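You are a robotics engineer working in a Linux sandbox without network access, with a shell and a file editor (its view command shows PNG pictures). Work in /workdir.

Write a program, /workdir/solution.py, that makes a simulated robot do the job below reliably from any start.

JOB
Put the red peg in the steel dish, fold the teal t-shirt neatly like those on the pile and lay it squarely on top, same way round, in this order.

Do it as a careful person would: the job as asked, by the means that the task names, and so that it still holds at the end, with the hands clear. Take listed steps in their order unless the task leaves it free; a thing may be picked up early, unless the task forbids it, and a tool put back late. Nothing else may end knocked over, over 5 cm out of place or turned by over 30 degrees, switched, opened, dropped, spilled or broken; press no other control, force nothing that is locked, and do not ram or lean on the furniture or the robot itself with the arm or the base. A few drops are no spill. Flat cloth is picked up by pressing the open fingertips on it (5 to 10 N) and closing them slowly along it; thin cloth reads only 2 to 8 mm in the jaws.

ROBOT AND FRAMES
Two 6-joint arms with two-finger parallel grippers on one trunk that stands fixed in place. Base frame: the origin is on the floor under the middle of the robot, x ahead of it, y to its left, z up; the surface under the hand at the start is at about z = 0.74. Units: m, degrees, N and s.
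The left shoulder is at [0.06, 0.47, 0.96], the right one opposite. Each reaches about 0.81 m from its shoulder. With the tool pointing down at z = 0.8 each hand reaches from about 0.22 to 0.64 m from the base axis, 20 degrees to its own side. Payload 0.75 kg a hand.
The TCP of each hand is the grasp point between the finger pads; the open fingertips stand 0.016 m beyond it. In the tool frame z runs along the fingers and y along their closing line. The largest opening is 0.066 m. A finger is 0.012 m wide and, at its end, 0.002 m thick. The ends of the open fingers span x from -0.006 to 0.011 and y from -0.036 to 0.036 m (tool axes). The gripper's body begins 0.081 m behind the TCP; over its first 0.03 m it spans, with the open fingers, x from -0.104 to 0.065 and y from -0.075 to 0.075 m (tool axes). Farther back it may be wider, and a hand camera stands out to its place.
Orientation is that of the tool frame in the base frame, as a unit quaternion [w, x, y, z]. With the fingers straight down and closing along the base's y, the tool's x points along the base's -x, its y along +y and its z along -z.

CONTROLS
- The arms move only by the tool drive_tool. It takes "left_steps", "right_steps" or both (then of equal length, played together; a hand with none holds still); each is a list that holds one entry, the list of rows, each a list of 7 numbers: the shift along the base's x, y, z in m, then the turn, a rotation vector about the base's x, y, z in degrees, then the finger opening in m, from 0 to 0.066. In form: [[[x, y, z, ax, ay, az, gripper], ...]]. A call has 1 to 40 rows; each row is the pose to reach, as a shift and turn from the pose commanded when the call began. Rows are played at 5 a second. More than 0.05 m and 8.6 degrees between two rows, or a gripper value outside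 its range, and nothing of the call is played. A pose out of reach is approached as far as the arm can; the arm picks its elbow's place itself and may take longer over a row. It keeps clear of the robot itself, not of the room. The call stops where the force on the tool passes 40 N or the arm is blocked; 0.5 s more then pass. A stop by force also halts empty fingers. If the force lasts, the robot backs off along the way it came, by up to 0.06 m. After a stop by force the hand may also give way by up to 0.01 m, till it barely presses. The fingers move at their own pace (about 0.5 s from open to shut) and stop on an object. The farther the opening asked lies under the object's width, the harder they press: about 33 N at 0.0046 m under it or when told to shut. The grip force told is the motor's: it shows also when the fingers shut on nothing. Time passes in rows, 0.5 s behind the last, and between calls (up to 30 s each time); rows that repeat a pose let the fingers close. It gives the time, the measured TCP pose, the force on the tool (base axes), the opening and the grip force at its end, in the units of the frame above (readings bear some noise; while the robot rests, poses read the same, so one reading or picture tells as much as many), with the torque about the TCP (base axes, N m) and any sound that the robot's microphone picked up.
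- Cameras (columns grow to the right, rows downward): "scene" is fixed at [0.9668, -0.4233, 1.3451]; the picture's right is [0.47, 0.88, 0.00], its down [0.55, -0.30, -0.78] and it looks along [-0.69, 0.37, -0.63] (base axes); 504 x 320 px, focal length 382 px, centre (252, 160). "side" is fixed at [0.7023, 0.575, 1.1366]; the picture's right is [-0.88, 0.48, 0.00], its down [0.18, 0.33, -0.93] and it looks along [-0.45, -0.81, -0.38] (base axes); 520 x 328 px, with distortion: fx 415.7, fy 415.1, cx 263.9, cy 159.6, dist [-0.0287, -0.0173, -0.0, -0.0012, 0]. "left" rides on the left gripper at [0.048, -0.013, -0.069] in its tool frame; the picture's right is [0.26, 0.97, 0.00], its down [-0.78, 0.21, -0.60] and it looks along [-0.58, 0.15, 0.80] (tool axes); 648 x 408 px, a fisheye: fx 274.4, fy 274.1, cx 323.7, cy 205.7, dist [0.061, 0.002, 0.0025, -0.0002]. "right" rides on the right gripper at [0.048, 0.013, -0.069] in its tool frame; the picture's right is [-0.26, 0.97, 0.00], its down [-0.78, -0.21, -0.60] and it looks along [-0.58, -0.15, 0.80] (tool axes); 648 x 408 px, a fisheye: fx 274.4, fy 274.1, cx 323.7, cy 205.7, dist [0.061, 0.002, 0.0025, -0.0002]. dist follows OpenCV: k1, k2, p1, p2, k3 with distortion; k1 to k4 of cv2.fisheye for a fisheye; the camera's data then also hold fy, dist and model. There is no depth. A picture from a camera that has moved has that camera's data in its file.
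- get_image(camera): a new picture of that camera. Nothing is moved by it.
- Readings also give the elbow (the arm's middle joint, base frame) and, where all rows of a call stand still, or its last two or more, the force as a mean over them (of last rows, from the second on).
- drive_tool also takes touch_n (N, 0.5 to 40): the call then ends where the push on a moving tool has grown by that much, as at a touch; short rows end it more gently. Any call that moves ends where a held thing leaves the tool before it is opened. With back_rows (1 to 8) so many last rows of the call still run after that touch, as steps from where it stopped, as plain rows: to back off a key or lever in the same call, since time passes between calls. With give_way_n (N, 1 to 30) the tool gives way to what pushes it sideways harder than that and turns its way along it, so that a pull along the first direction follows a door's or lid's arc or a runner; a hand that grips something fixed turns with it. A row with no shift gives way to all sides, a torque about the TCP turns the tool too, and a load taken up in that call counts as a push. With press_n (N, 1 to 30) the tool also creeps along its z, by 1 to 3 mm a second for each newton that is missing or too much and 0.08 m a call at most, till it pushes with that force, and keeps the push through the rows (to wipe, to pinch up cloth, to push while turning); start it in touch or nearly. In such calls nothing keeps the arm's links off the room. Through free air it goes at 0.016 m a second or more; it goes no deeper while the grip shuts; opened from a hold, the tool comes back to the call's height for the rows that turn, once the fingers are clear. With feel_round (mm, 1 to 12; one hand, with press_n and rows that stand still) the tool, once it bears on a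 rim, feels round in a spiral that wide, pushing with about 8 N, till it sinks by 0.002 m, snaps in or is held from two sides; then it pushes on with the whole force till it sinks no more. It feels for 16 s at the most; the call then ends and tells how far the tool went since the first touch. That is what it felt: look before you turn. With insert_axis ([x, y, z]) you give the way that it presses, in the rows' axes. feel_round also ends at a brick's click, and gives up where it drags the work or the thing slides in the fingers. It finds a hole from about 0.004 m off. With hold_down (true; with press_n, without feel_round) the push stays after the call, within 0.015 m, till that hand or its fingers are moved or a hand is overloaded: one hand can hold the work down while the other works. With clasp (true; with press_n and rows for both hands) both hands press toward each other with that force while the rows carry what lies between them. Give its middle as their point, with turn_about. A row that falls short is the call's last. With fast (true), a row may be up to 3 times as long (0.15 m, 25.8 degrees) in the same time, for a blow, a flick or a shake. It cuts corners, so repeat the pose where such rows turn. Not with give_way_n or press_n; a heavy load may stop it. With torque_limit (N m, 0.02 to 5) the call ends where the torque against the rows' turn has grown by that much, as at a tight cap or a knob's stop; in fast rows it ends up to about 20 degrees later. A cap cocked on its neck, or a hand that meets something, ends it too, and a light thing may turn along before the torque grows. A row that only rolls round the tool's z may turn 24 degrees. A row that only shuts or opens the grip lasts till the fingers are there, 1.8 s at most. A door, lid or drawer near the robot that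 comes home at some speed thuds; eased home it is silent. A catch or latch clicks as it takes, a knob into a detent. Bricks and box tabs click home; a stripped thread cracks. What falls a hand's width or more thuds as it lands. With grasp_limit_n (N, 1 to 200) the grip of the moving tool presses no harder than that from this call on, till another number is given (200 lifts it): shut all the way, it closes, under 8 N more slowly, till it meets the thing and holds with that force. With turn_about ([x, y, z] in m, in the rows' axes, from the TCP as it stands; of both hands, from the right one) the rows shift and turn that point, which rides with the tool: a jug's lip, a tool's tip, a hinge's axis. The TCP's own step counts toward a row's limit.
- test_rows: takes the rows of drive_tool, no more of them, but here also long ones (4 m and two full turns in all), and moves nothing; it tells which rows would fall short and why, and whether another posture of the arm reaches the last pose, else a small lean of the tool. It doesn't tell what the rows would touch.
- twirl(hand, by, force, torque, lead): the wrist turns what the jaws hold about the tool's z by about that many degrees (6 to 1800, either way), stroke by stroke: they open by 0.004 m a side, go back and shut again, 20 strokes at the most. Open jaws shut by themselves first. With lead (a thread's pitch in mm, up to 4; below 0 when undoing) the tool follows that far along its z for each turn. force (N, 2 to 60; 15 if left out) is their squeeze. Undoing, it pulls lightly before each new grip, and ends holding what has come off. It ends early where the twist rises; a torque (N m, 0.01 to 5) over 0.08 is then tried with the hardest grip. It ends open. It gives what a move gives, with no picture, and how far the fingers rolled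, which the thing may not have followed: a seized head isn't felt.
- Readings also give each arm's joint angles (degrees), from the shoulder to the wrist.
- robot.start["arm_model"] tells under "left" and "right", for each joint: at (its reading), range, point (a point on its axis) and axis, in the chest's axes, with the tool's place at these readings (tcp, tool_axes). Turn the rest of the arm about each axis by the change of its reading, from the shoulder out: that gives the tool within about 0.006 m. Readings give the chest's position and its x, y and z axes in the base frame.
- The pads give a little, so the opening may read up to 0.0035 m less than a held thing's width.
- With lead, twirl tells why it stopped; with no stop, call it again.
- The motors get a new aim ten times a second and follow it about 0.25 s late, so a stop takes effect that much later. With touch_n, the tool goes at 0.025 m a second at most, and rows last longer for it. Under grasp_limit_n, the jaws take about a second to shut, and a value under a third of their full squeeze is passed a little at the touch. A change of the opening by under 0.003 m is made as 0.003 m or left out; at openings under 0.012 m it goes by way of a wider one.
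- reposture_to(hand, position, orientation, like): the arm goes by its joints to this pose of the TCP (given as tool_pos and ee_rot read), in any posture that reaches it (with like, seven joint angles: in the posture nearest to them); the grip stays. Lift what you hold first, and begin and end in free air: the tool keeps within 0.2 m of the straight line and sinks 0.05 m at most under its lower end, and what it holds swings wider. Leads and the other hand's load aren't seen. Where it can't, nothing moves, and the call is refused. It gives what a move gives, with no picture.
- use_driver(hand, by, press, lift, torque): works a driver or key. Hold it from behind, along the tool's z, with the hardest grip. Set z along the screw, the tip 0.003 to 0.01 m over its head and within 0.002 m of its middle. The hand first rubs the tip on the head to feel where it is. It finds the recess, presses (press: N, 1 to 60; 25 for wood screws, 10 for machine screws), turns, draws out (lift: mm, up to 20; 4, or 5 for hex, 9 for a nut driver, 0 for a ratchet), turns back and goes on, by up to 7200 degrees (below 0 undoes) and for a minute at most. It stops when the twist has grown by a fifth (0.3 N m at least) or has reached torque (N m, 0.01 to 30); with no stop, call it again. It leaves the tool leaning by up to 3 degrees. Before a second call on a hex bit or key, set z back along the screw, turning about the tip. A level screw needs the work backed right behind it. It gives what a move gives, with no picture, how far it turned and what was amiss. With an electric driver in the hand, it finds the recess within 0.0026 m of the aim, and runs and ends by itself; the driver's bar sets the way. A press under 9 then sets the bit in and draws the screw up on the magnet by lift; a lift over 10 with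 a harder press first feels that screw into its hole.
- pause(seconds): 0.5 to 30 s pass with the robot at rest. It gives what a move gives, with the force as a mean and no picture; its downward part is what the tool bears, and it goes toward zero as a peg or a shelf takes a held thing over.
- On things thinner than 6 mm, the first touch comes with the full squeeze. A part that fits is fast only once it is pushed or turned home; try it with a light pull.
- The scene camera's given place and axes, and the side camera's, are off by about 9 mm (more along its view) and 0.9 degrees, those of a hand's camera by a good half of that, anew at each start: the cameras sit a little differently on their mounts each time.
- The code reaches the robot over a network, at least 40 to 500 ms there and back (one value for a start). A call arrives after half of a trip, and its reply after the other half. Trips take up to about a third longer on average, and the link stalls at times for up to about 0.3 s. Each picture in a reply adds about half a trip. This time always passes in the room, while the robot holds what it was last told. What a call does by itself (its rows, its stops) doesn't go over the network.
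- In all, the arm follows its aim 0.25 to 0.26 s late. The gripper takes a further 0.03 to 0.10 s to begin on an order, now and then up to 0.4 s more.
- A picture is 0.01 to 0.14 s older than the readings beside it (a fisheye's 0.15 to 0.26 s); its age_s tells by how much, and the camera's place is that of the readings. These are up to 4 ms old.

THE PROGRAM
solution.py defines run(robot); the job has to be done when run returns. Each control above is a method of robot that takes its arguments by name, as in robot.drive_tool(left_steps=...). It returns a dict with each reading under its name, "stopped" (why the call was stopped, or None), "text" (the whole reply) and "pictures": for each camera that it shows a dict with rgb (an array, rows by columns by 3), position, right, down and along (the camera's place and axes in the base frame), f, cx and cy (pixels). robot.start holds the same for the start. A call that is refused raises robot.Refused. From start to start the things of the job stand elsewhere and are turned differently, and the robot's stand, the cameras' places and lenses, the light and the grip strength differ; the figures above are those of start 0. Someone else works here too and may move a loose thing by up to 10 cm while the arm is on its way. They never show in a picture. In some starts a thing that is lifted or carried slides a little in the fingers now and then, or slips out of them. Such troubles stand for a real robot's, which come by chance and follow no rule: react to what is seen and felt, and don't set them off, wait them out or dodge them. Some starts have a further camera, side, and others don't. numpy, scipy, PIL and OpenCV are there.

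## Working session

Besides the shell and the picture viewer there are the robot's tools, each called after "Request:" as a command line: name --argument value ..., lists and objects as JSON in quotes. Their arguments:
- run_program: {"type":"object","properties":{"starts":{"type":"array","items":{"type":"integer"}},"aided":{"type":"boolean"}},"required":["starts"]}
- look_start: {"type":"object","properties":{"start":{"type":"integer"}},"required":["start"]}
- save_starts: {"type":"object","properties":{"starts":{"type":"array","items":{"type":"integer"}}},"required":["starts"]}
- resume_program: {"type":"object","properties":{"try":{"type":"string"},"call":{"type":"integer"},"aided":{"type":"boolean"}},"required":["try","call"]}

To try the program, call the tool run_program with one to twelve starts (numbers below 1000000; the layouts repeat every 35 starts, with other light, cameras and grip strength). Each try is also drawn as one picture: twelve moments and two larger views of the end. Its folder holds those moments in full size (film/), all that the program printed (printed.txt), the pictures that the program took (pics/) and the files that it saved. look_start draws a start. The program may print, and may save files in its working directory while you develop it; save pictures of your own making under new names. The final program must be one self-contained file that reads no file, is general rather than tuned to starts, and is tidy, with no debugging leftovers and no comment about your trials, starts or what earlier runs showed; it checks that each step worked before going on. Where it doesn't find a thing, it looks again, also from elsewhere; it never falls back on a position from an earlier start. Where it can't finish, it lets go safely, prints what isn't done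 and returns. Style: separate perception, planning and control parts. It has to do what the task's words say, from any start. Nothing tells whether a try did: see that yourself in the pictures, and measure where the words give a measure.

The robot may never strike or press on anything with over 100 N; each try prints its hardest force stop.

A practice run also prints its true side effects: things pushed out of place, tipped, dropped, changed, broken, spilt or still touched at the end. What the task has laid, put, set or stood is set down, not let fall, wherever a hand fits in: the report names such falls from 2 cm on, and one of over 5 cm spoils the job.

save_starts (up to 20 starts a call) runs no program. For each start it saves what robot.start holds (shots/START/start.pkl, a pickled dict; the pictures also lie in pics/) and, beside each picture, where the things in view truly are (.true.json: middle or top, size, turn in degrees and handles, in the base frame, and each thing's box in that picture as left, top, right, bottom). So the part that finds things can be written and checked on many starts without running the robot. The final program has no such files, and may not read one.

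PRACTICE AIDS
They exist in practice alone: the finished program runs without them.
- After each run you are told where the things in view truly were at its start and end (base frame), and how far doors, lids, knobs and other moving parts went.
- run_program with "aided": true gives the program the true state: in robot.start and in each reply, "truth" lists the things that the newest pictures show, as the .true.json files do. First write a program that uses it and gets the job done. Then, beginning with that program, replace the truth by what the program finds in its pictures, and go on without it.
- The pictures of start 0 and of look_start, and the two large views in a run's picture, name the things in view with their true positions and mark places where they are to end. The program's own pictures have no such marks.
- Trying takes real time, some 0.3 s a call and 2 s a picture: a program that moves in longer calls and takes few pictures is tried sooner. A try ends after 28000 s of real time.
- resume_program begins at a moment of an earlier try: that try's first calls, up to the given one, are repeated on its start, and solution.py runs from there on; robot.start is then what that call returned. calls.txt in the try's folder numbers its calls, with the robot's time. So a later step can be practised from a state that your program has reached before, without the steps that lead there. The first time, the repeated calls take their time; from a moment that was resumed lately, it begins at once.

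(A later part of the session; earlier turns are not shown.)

```bash
cd /workdir; wc -l src/*; cat src/40_job.py
```

```text
  166 src/00_head.py
  354 src/10_see.py
  108 src/11_things.py
  180 src/20_plan.py
  182 src/30_ctl.py
  494 src/40_job.py
 1484 total

# ======================================================================================
# The job
# ======================================================================================

V = {}  #DEV
# Views of the whole table: for each hand a spot, a height, a yaw and a tilt.
SURVEY = ((((0.32, 0.20), 0.27, 0, 0), ((0.30, -0.15), 0.27, 0, 0)),
          (((0.50, 0.22), 0.20, 0, 12), ((0.48, -0.14), 0.20, 20, 15)),
          (((0.50, 0.27), 0.16, -80, 20), ((0.45, -0.10), 0.18, 80, 25)),
          (((0.30, 0.30), 0.17, -60, 10), ((0.31, -0.05), 0.17, 60, 15)))
# Spots and yaws from which the right hand looks over its side of the table.
LOOKOUTS = (((0.33, -0.38), 80), ((0.40, -0.33), 0), ((0.36, -0.46), -20), ((0.36, -0.22), -70),
            ((0.50, -0.36), -80), ((0.45, -0.15), 30))
# Where the shirt is brought for each fold, so that both hands reach its edge and the fold's far side.
FOR_LEFT_FOLD = Frame((0.47, -0.10), 84)
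FOR_RIGHT_FOLD = Frame((0.32, -0.11), 90)
FOR_WAIST_FOLD = Frame((0.377, -0.095), 54)
# Where the middles of the folded shirt and of the pile must be for both hands to reach both.
FOR_LIFTING = Frame((0.32, 0.115), 150)
FOR_LAYING = (0.325, -0.155)


class Job:
    def __init__(self, robot):
        self.rig = Rig(robot)
        self.shirt = self.pile = self.peg = self.dish = None
        self.to_do = {"peg": "put the red peg in the steel dish", "fold": "fold the teal t-shirt",
                      "lay": "lay the t-shirt squarely on the pile"}

    def do(self):
        self.get_bearings()
        self.put_peg_in_dish()
        del self.to_do["peg"]
        self.fold_shirt()
        del self.to_do["fold"]
        self.turn_bundle()
        self.look_at_pile()
        home = self.pile.shirt.middle
        self.to_do["pile"] = "put the pile back in its place"
        try:
            self.fetch_pile()
            self.lay_on_pile()
        finally:
            self.rig.let_go()
            self.return_pile(home)
        self.check_peg()

    # ---- Looking round ----

    def get_bearings(self):
        """Find the shirt, the hands' errors, the pile, the dish and the peg."""
        rig = self.rig
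        tag('cal')  #DEV
        views = [rig.view(hand, rig.robot.start) for hand in HANDS]
        for higher in (0.0, 0.03, 0.06):
            for poses in SURVEY:
                views += rig.look({hand: raised(hand_pose(*pose), higher) for hand, pose in zip(HANDS, poses)})
            for hand in HANDS:
                rig[hand].eye.mount = find_mount([view for view in views if view.eye is rig[hand].eye])
            self.shirt, quality = calibrate(views, [rig[hand].eye for hand in HANDS])
            show(self.shirt, quality)  #DEV
            if quality > 0.7:
                break
            views = []
        else:
            raise GiveUp("the teal t-shirt is not seen lying spread out")
        tag('side')  #DEV
        views = [view for view in views if view.eye is rig["right"].eye]
        for lookouts in zip(LOOKOUTS[::2], LOOKOUTS[1::2]):
            views = [rig.look({"right": look_pose("right", spot, yaw, 0.32)})[0] for spot, yaw in lookouts] + views
            self.pile = find_pile(views[:4], self.shirt.scale)
            if self.pile:
                break
            views = []
        else:
            raise GiveUp("the pile is not seen")
        self.dish = find_dish(views) or self.look_for("steel dish", find_dish)
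        self.peg = self.see_peg(views) or self.look_for("red peg", self.see_peg)
        report(self)  #DEV

    def look_for(self, name, find, near=None, yaw=-80):
        """Look from one place after another, first round a spot if one is given, till a thing is found."""
        looks = [] if near is None else [(near, yaw, 0.22, near), (near, wrap(yaw + 90, 180), 0.3, near)]
        for spot, yaw, height, around in looks + [(spot, yaw, 0.3, None) for spot, yaw in LOOKOUTS]:
            opening = 0.0 if self.rig.holds("right") else OPEN
            found = find(self.rig.look({"right": look_pose("right", spot, yaw, height, opening)}), around)
            if found:
                return found
        raise GiveUp(f"the {name} is not seen")

    # ---- The peg ----

    def see_peg(self, views, near=None):
        return find_peg(views, self.pile, near)

    def put_peg_in_dish(self):
        for _ in range(6):
            held_at = self.pick_peg()
            if held_at is not None:
                self.set_peg_down(held_at)
            if self.peg_is_in_dish(self.peg.origin if held_at is None else self.dish.origin):
                return
        raise GiveUp("the peg does not stay in the fingers or in the dish")

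    def pick_peg(self):
        """Close in on the peg and lift it; gives the height at which it was gripped, or None."""
        rig = self.rig
        tag('peg')  #DEV
        yaw = wrap(self.peg.angle - 20, 180) + 20
        for height in (0.12, 0.05, 0.05, 0.05):
            views = rig.look({"right": raised(reaching_pose("right", self.peg.origin, 0.003, tool_axes(yaw), OPEN), height)})
            peg = self.see_peg(views, self.peg.origin)
            if peg is None or height < 0.1 and np.linalg.norm(peg.origin - self.peg.origin) > 0.04:
                rig.rise(["right"], 0.15 - height)
                return None
            shift, self.peg = np.linalg.norm(peg.origin - self.peg.origin), peg
            yaw += wrap(peg.angle - yaw, 180)
            if height < 0.1 and shift < 0.015:
                break
        grip = reaching_pose("right", self.peg.origin, 0.003, tool_axes(yaw), 0.04)
        rig.move({"right": raised(grip, 0.025)})
        if rig.move({"right": grip}, step=0.01, trust=0.0):
            rig.move({"right": [grip._replace(opening=0.0)] * 3}, trust=0.0)
        held_at = rig["right"].tip[2] - TABLE
        rig.rise(["right"], 0.10, None if rig.holds("right", 0.006) else 0.04)
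        return held_at if rig.holds("right", 0.006) else None

    def set_peg_down(self, held_at):
        rig = self.rig
        tag('dish')  #DEV
        self.dish = self.look_for("steel dish", find_dish, self.dish.origin, wrap(self.dish.angle + 45, 180) - 45)
        report(self)  #DEV
        down = reaching_pose("right", self.dish.origin, held_at + 0.006, tool_axes(wrap(self.dish.angle + 45, 180) - 45))
        rig.go({"right": raised(down, 0.07)})
        if rig.holds("right"):
            rig.move({"right": down}, step=0.012, trust=0.0)
            rig.move({"right": [rig["right"].aim._replace(opening=0.028)] * 3}, trust=0.0)
            rig.rise(["right"], 0.07)

    def peg_is_in_dish(self, near):
        tag('peg check')  #DEV
        self.peg = self.look_for("red peg", self.see_peg, near)
        if np.linalg.norm(self.peg.origin - self.dish.origin) > 0.15:
            return False
        self.dish = find_dish([self.rig.view("right")], near) or self.look_for("steel dish", find_dish, self.dish.origin)
        report(self)  #DEV
        return lies_in(self.peg, self.dish)

    def check_peg(self):
        self.to_do["peg"] = "put the red peg in the steel dish"
        if not self.peg_is_in_dish(self.dish.origin):
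            self.put_peg_in_dish()
        del self.to_do["peg"]

    # ---- Handling the shirt ----

    def find_shirt(self, swing=0.0, least=0.45):
        """Look at the shirt and fit its outline anew; it may be turned by up to swing from what is expected."""
        shirt = self.shirt
        first, last = shirt.outline[:, 0].min(), shirt.outline[:, 0].max()
        if "waist" in shirt.folds:
            spots = {"left": (shirt.middle.origin + [0.0, 0.04], -20), "right": (shirt.middle.origin + [0.0, -0.2], 0)}
        else:
            spots = {"left": (shirt.frame(last - 0.11, 0.015), shirt.frame.angle - 90),
                     "right": (shirt.frame(first + 0.025, 0.015), shirt.frame.angle - 90)}
        for spots, slack in ((spots, 14), ({"left": ((0.40, 0.22), 0), "right": ((0.36, -0.10), 0)}, 26),
                             ({"left": ((0.34, 0.14), -50), "right": ((0.44, -0.18), 50)}, 38)):
            height = 0.25 if "waist" in shirt.folds else 0.3
            views = self.rig.look({hand: look_pose(hand, spot, yaw, height) for hand, (spot, yaw) in spots.items()})
            self.shirt, quality = search(views, shirt, np.arange(min(swing, 0) - slack, max(swing, 0) + slack, 3))
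            show(self.shirt, quality)  #DEV
            if quality > least:
                return
        raise GiveUp("the t-shirt does not lie as it should")

    def slide(self, goal, spots, yaws, splay=0.0):
        """Press the fingertips on two spots of the shirt, slide it to another frame and look where it has got to."""
        rig, swing = self.rig, wrap(self.shirt.frame.angle - goal.angle)
        paths = slide_paths(self.shirt.frame, goal, {hand: np.array(spot) for hand, spot in spots.items()}, yaws,
                            0.006 + 8 * self.shirt.thickness ** 2, splay)
        rig.go({hand: raised(path[0], 0.1) for hand, path in paths.items()})
        rig.press_along(paths, 6)
        rig.rise(HANDS, 0.06)
        self.shirt = self.shirt.but(goal)
        if "waist" in self.shirt.folds:
            self.shirt = self.shirt.folded(self.pile.shirt.width, self.pile.shirt.folded_length)
        tag(('rot', 'slid', 'strip', 'turned')[len(self.shirt.folds)])  #DEV
        self.find_shirt(swing, 0.4)

    def bring(self, goal, spots, yaws, tolerance):
        """Slide the shirt till both its ends are where the goal has them; yaws are those at the goal."""
        ends = np.array([(0, 0), (self.shirt.length, 0)])
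        for _ in range(4):
            if np.linalg.norm(self.shirt.frame.place(ends) - goal.place(ends), axis=1).max() < tolerance:
                return
            tag('slide%d' % (1 + len(self.shirt.folds)))  #DEV
            swing = wrap(self.shirt.frame.angle - goal.angle)
            self.slide(goal, spots, {hand: yaw + swing for hand, yaw in yaws.items()})
        raise GiveUp("the t-shirt does not slide within reach")

    def pinch(self, places, least, tilts, lean=0.0, sweep=0.015):
        """Pinch the shirt's edge at places (point, inward angle, facing, bite), so that the cloth reads least or more.

        Gives the grips and the shirt's frame as seen at each, or None with the hands open if that fails.
        """
        rig, shirt, hands = self.rig, self.shirt, list(places)
        grips, frames = {}, dict.fromkeys(hands, shirt.frame)
        name = TAG[0]  #DEV

        def grip(hand, deeper):
            point, inward, facing, bite = places[hand]
            return EdgeGrip(hand, frames[hand](*point), frames[hand].angle + inward, facing, bite + deeper,
                            tilts[hand], lean, sweep)

        for deeper, share in ((0.0, 1.0), (0.006, 0.75), (0.012, 0.4)):
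            tag(name + ' hover')  #DEV
            views = rig.look({hand: grip(hand, deeper).at_edge(0.045 + shirt.thickness)._replace(opening=OPEN)
                              for hand in hands})
            fits = {hand: align([view], shirt, places[hand][0], 0.015, 0.003) for hand, view in zip(hands, views)}
            for hand, (seen, quality) in fits.items(): log('  local', hand, ((seen.frame(*places[hand][0]) - shirt.frame(*places[hand][0])) * 1000).round(), round(quality, 2))  #DEV
            if min(quality for _, quality in fits.values()) < 0.2:
                break
            frames.update({hand: seen.frame for hand, (seen, _) in fits.items()})
            grips.update({hand: grip(hand, deeper) for hand in hands})
            rig.move({hand: grips[hand].at_edge(0.02 + shirt.thickness) for hand in hands})
            rig.press_along({hand: [grips[hand].at_edge(0.006 + shirt.thickness / 5, shut) for shut in np.linspace(0, 1, 9)]
                             for hand in hands}, 7)
            tag(name + ' pinch'); [rig.view(hand) for hand in hands]  #DEV
            hands = [hand for hand in hands if not rig.holds(hand, least * share)]
            if not hands:
                return grips, frames
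            log('  MISSED', hands)  #DEV
            self.open_and_rise(hands)
        self.open_and_rise(HANDS)
        return None

    def open_and_rise(self, hands):
        self.rig.move({hand: [self.rig[hand].aim._replace(opening=0.022)] * 3 for hand in hands})
        self.rig.rise(hands, 0.05)

    def lift(self, paths, earlier=None, **options):
        """Take pinched cloth along paths. If it slips from a hand, lay it back the way it came, let go and give False."""
        rig = self.rig
        if rig.follow(paths, holding=True, **options):
            return True
        log('  SLIPPED')  #DEV
        last = rig.progress(paths)
        rig.follow({hand: path[last::-1] + (earlier[hand][::-1] if earlier else []) for hand, path in paths.items()}, step=0.03)
        self.open_and_rise(HANDS)
        return False

    def release(self, direction, opening, comb):
        self.rig.follow({hand: release_path(hand, self.rig[hand].aim, direction, opening, comb) for hand in HANDS})

    # ---- Folding ----

    def fold_shirt(self):
        """Fold the shirt, which lies on its face: both sides over the back, then the hem up to the collar."""
        for fold in (self.fold_left, self.fold_right, self.fold_waist):
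            for _ in range(4):
                done = fold()
                tag(('rot', 'near', 'far', 'half')[len(self.shirt.folds)])  #DEV
                self.find_shirt()
                if done:
                    break
            else:
                raise GiveUp("the cloth does not stay in the fingers")

    def fold_left(self):
        self.bring(FOR_LEFT_FOLD, {"left": (0.35, 0.06), "right": (0.06, -0.07)}, {"left": 46, "right": 86}, 0.08)
        tag('near')  #DEV
        return self.fold_side("left")

    def fold_right(self):
        self.bring(FOR_RIGHT_FOLD, {"left": (0.39, -0.03), "right": (0.05, -0.025)}, {"left": -16, "right": 54}, 0.03)
        tag('far')  #DEV
        return self.fold_side("right")

    def fold_side(self, name):
        """Turn one side over by its sleeve and its hem; the hem is made narrower, so as to lie hidden later."""
        shirt, side = self.shirt, SIDE[name]
        halves = self.pile.shirt.width / 2 + np.array([V.get('hw', -0.012), V.get('sw', 0.0)])
        crease = Frame((0, side * (halves[0] + 0.013)), side * bearing([shirt.length, halves[1] - halves[0]]))
        pinched = self.pinch({"left": (np.array([0.30, side * 0.237]) * shirt.scale, -side * 90, -side, 0.036),
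                              "right": ((0.025, side * 0.167 * shirt.scale), -side * 90, side, 0.036)},
                             0.002, dict.fromkeys(HANDS, 0.0))
        if not pinched:
            return False
        paths = {}
        for hand, grip in pinched[0].items():
            frame = pinched[1][hand]
            end = frame(*crease(*crease.local(frame.local(grip.spot)) * [1, -1]))
            paths[hand] = grip.carry(arch(grip.spot, end, 0.7, (0.008, 0.018)), (0, -15), (0, 2 * crease.angle), (grip.tilt, 0))
        if not self.lift({hand: path[:6] for hand, path in paths.items()}, step=0.03, trust=0.9):
            return False
        self.rig.follow({hand: path[6:] for hand, path in paths.items()}, step=0.03)
        self.release(-side * shirt.frame.across, 0.014, 0.03)
        self.shirt = shirt.but(**{name: side * halves})
        return True

    def fold_waist(self):
        """Lift the hem, which draws the collar within reach, and lay the hem over it."""
        rig, bite, spread, top, pull = self.rig, 0.023, 0.009, 0.26, 0.1
        middle = (self.shirt.folds["left"][0] + self.shirt.folds["right"][0]) / 2
        self.bring(FOR_WAIST_FOLD, {"left": (0.415, 0.0), "right": (0.04, middle)}, {"left": -36, "right": 44}, 0.05)
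        tag('half')  #DEV
        shirt = self.shirt
        left, right = shirt.folds["left"][0] - 0.02, shirt.folds["right"][0] + 0.02
        splay = np.interp(left - right, (0.08, 0.144), (28, 13))
        rig.go({"left": hand_pose(shirt.frame(0.03, left), 0.17, shirt.frame.angle + 90, -splay),
                "right": reaching_pose("right", shirt.frame(-0.01, -0.18), 0.15, tool_axes(shirt.frame.angle - 90, -splay), OPEN)})
        pinched = self.pinch({"left": ((0.0, left + 0.005), 6, 1, bite), "right": ((0.0, right), 0, -1, bite)},
                             0.002, dict.fromkeys(HANDS, -splay), lean=5)
        if not pinched:
            return False
        grips = pinched[0]
        spots = {hand: grip.spot + SIDE[hand] * spread * shirt.frame.across for hand, grip in grips.items()}
        tops = {hand: spot - pull * shirt.frame.along for hand, spot in spots.items()}
        paths = {hand: grip.carry(descent(tops[hand], spots[hand], (top, 0.014), 0.0)[::-1], (grip.lean, 0), 0, grip.tilt)
                 for hand, grip in grips.items()}
        if not self.lift({hand: path[:5] for hand, path in paths.items()}, step=0.03):
            return False
        rig.follow({hand: path[5:] for hand, path in paths.items()}, step=0.03, trust=0.9)
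        tag('half lifted'); scene(rig)  #DEV
        views = [rig.view(hand) for hand in HANDS]
        collar = (0.44 * shirt.scale, (shirt.folds["left"][1] + shirt.folds["right"][1]) / 2)
        found, quality = max((align(views, shirt.but(shirt.frame.moved(-drawn, 0)), collar, 0.03, 0.003, radius=0.11)
                              for drawn in top + np.array([-0.03, 0, 0.03])), key=lambda pair: pair[1])
        show(found, quality)  #DEV
        frame = found.frame.moved(0, (found.folds["left"][1] + found.folds["right"][1]) / 2)
        twist = wrap(frame.angle - shirt.frame.angle)
        # The hem falls forward as it lands, and it is drawn to the left when the folded shirt is slid.
        along, aside = 2 * (shirt.length - self.pile.shirt.folded_length) - bite - V.get('land', 0.085), -V.get('hoff', 0.012)
        half = np.linalg.norm(spots["left"] - spots["right"]) / 2
        rig.follow({hand: grip.carry(descent(tops[hand], frame(along, aside + SIDE[hand] * half), (top, 0.028), 0.4),
                                     (0, -10), (0, twist + (8 if hand == "left" else 0)), grip.tilt)
                    for hand, grip in grips.items()}, step=0.03)
        self.release(frame.along, 0.016, 0.03)
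        rig.go({"left": hand_pose((0.38, 0.22), 0.25, -160), "right": hand_pose((0.42, -0.15), 0.25, -36)})
        self.shirt = Garment(frame, shirt.scale).folded(self.pile.shirt.width, self.pile.shirt.folded_length)
        return True

    def turn_bundle(self):
        """Slide the folded shirt round till its fold faces away from the robot."""
        for _ in range(6):
            middle = self.shirt.middle
            angle, shift = wrap(FOR_LIFTING.angle - middle.angle), FOR_LIFTING.origin - middle.origin
            log('  middle', middle.origin.round(3))  #DEV
            if abs(angle) < 14 and np.linalg.norm(shift) < 0.025:
                return
            tag('slide4')  #DEV
            share = 1 / np.ceil(abs(angle) / 66 + 1e-6)
            direction = 85 - angle * share / 2
            spots = spots_abreast(self.shirt, direction)
            goal = Frame(middle.origin + share * shift, middle.angle + share * angle)
            self.slide(goal.moved(*-np.mean(list(spots.values()), 0)), spots, dict.fromkeys(HANDS, direction - 90), 14)
        raise GiveUp("the folded t-shirt does not slide within reach")

    # ---- The pile ----

    def look_at_pile(self):
        tag('end' if self.pile.covered else 'pile')  #DEV
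        self.rig.go({"left": look_pose("left", (0.34, 0.24), -60, 0.25)})
        middle = self.pile.shirt.middle.origin
        for spot, yaw in (((middle + [0.03, 0], 0), (middle + [0.03, -0.03], 60)) + LOOKOUTS):
            found = find_pile(self.rig.look({"right": look_pose("right", spot, yaw, 0.32)}), self.shirt.scale, self.pile)
            if found:
                self.pile = found
                report(self)  #DEV
                return
        raise GiveUp("the pile is not seen")

    def push_pile(self, hand, goal, tilts):
        """Push the pile sideways by its lowest shirt."""
        rig = self.rig
        approach, path = push_path(self.pile, goal, tilts)
        rig.go({hand: raised(approach, 0.12)})
        if rig.move({hand: raised(approach, 0.025)}, step=0.03) and rig.move({hand: approach}, step=0.012, trust=0.3):
            rig.follow({hand: path}, trust=0.0)
            back = path[-1]._replace(tcp=path[-1].tcp + approach.tcp - path[0].tcp)
            rig.move({hand: back})
            self.pile = self.pile.at(goal)
        rig.rise([hand], 0.13)

    def fetch_pile(self):
        """Bring the pile to where the left hand reaches it too."""
        goal = Frame(FOR_LAYING, self.pile.shirt.middle.angle)
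        for _ in range(3):
            tag('push')  #DEV
            self.push_pile("right", goal, (20, 25))
            self.look_at_pile()
            if self.pile.shirt.middle.origin[1] > goal.origin[1] - 0.02:
                return
        raise GiveUp("the pile does not slide within reach")

    def return_pile(self, home):
        home = Frame(np.maximum(home.origin, [0.305, -np.inf]), home.angle)
        for _ in range(4):
            middle = self.pile.shirt.middle
            if np.linalg.norm(middle.origin - home.origin) < 0.025:
                del self.to_do["pile"]
                return
            tag('return')  #DEV
            if middle.origin[1] > -0.19:
                share = (-0.21 - middle.origin[1]) / (home.origin[1] - middle.origin[1])
                self.rig.go({"right": look_pose("right", middle.origin + [0.03, -0.1])})
                self.push_pile("left", Frame(middle.origin + share * (home.origin - middle.origin), middle.angle), (38, 38))
                self.rig.go({"left": look_pose("left", (0.34, 0.24), -60, 0.25)})
            self.push_pile("right", home, (27, 36) if middle.origin[1] > home.origin[1] else (20, 25))
            self.look_at_pile()
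            rig = self.rig; tag('endside'); rig.look({"right": hand_pose(home.origin + [0.03, 0.22], 0.14, 90, -15)}); scene(rig); [log('  FINAL', t) for t in rig.shown.get('truth', []) if 'shirt' in t['name']]  #DEV
        raise GiveUp("the pile does not slide back")

    def lay_on_pile(self):
        for _ in range(3):
            if self.carry_over():
                break
            self.find_shirt(least=0.35)
            self.turn_bundle()
        else:
            raise GiveUp("the folded t-shirt does not stay in the fingers")
        rig, pile = self.rig, self.pile
        self.pile = Pile(pile.shirt, pile.top + 0.015, covered=True)
        tag('on pile')  #DEV
        rig.go({"left": look_pose("left", pile.shirt.middle.origin + [0.03, 0.3], 30, 0.2)})
        views = [rig.look({"right": look_pose("right", pile.shirt.middle.origin + [0.02, 0], yaw, 0.32)})[0] for yaw in (70, 0)]
        self.shirt, quality = align(views, pile.shirt, base=pile.top - 0.01)
        show(self.shirt, quality); log('  OFF', pile.shirt.middle.local(self.shirt.middle.origin).round(3), round(wrap(self.shirt.middle.angle - pile.shirt.middle.angle)), 'size', round(self.shirt.width, 3), round(self.shirt.folded_length, 3)); [log('  END', t) for t in rig.shown.get('truth', []) if 'shirt' in t['name']]  #DEV
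        if quality > 0.3 and np.abs(pile.shirt.middle.local(self.shirt.middle.origin)).max() < 0.025:
            del self.to_do["lay"]

    def carry_over(self):
        """Lift the folded shirt by its fold till it hangs, and lay it on the pile with its other face up."""
        rig, bite, apart, hang = self.rig, 0.044, V.get('pt', 0.048), -10
        tag('bundle')  #DEV
        views = rig.look({"left": look_pose("left", self.shirt.middle.origin + [0.02, 0.05], -60, 0.25),
                          "right": look_pose("right", self.pile.shirt.middle.origin + [0.03, -0.03], 60, 0.3)})
        shirt, quality = align(views[:1], self.shirt, slack=0.006)
        show(shirt, quality)  #DEV
        if quality < 0.35:
            return False
        self.shirt = shirt
        middle = np.interp(np.mean(shirt.folds["waist"]) + 0.05, (0, shirt.length), (shirt.folds["left"] + shirt.folds["right"]) / 2)
        places, tilts = {}, {"left": -np.interp(apart, (0.04, 0.062), (34, 28)), "right": np.interp(apart, (0.04, 0.062), (26, 15))}
        for hand in HANDS:
            t = middle - SIDE[hand] * (apart + 0.004)
            places[hand] = ((np.interp(t, (-0.1, 0.1), shirt.folds["waist"]), t), 0, -1, bite)
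        rig.go({hand: hand_pose(shirt.frame(*places[hand][0]), 0.17, shirt.frame.angle - 90, tilts[hand]) for hand in HANDS})
        pinched = self.pinch(places, 0.004, tilts, sweep=0.02)
        if not pinched:
            return False
        goal, level, length = self.pile.shirt.middle, self.pile.top - TABLE + 0.005, shirt.folded_length - bite
        centre = (rig["left"].tip[:2] + rig["right"].tip[:2]) / 2
        half = np.linalg.norm(rig["left"].tip[:2] - centre) + 0.005
        twist, high = wrap(goal.angle + 180 - shirt.frame.angle), level + length + 0.055
        log('  grips', [shirt.frame.local(rig[hand].tip).round(3) for hand in HANDS], 'aside', round(shirt.frame.local(centre)[1] - middle, 3), 'length', round(length, 3))  #DEV

        def carry(points, leans, twists, slope=0.0):
            angles = shirt.frame.angle - 90 + np.linspace(*np.broadcast_to(twists, 2), len(points))
            arms = half * lifted(heading(angles).T, 0) - np.outer(np.linspace(*np.broadcast_to(slope, 2), len(points)), [0, 0, 0.5])
            return {hand: grip.carry(points + SIDE[hand] * arms, leans, twists, grip.tilt) for hand, grip in pinched[0].items()}

        apex = centre + 0.05 * shirt.frame.along
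        up = carry(descent(apex, centre, (high, 0.015), 0.7)[::-1], (0, hang / 2), 0)
        if not self.lift(up, step=0.03, trust=0.9):
            return False
        tag('hanging'); scene(rig); [rig.view(hand) for hand in HANDS]  #DEV
        end = goal(bite - shirt.folded_length / 2 - V.get('px', -0.003), (middle - shirt.frame.local(centre)[1]) / 2)
        start = end + (length + V.get('drag', 0.03)) * goal.along
        low = V.get('low', 0.005)
        if not self.lift(carry(lifted(np.linspace(apex, start, 9), high), (hang / 2, hang), (0, twist), (0, low)), up, step=0.02, trust=0.9):
            return False
        # The hanging end is let down in front of the pile and then drawn over its edge.
        dip = level + length - V.get('dip', 0.035)
        for height in (dip + 0.045, dip + 0.02):
            rig.follow(carry(lifted(np.array([start] * 2), height), hang, twist, low), step=0.015, trust=0.9)
        tag('over'); scene(rig); [rig.view(hand) for hand in HANDS]  #DEV
        paths = carry(descent(start, end, (dip, level + 0.024), 0.3), (hang, 0), twist, (low, 0))
        rig.follow({hand: path[:6] for hand, path in paths.items()}, step=0.02)
        rig.follow({hand: path[6:] for hand, path in paths.items()}, step=0.02)
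        tag('laying'); scene(rig); [rig.view(hand) for hand in HANDS]  #DEV
        self.release(-goal.along, 0.024, 0.02)
        return True


def run(robot):
    job = Job(robot)
    try:
        job.do()
    except (GiveUp, robot.Refused) as reason:
        print(f"Stopped: {reason}.")
        job.rig.let_go()
    print("Not done: " + "; ".join(job.to_do.values()) + "." if job.to_do else "Done.")
```

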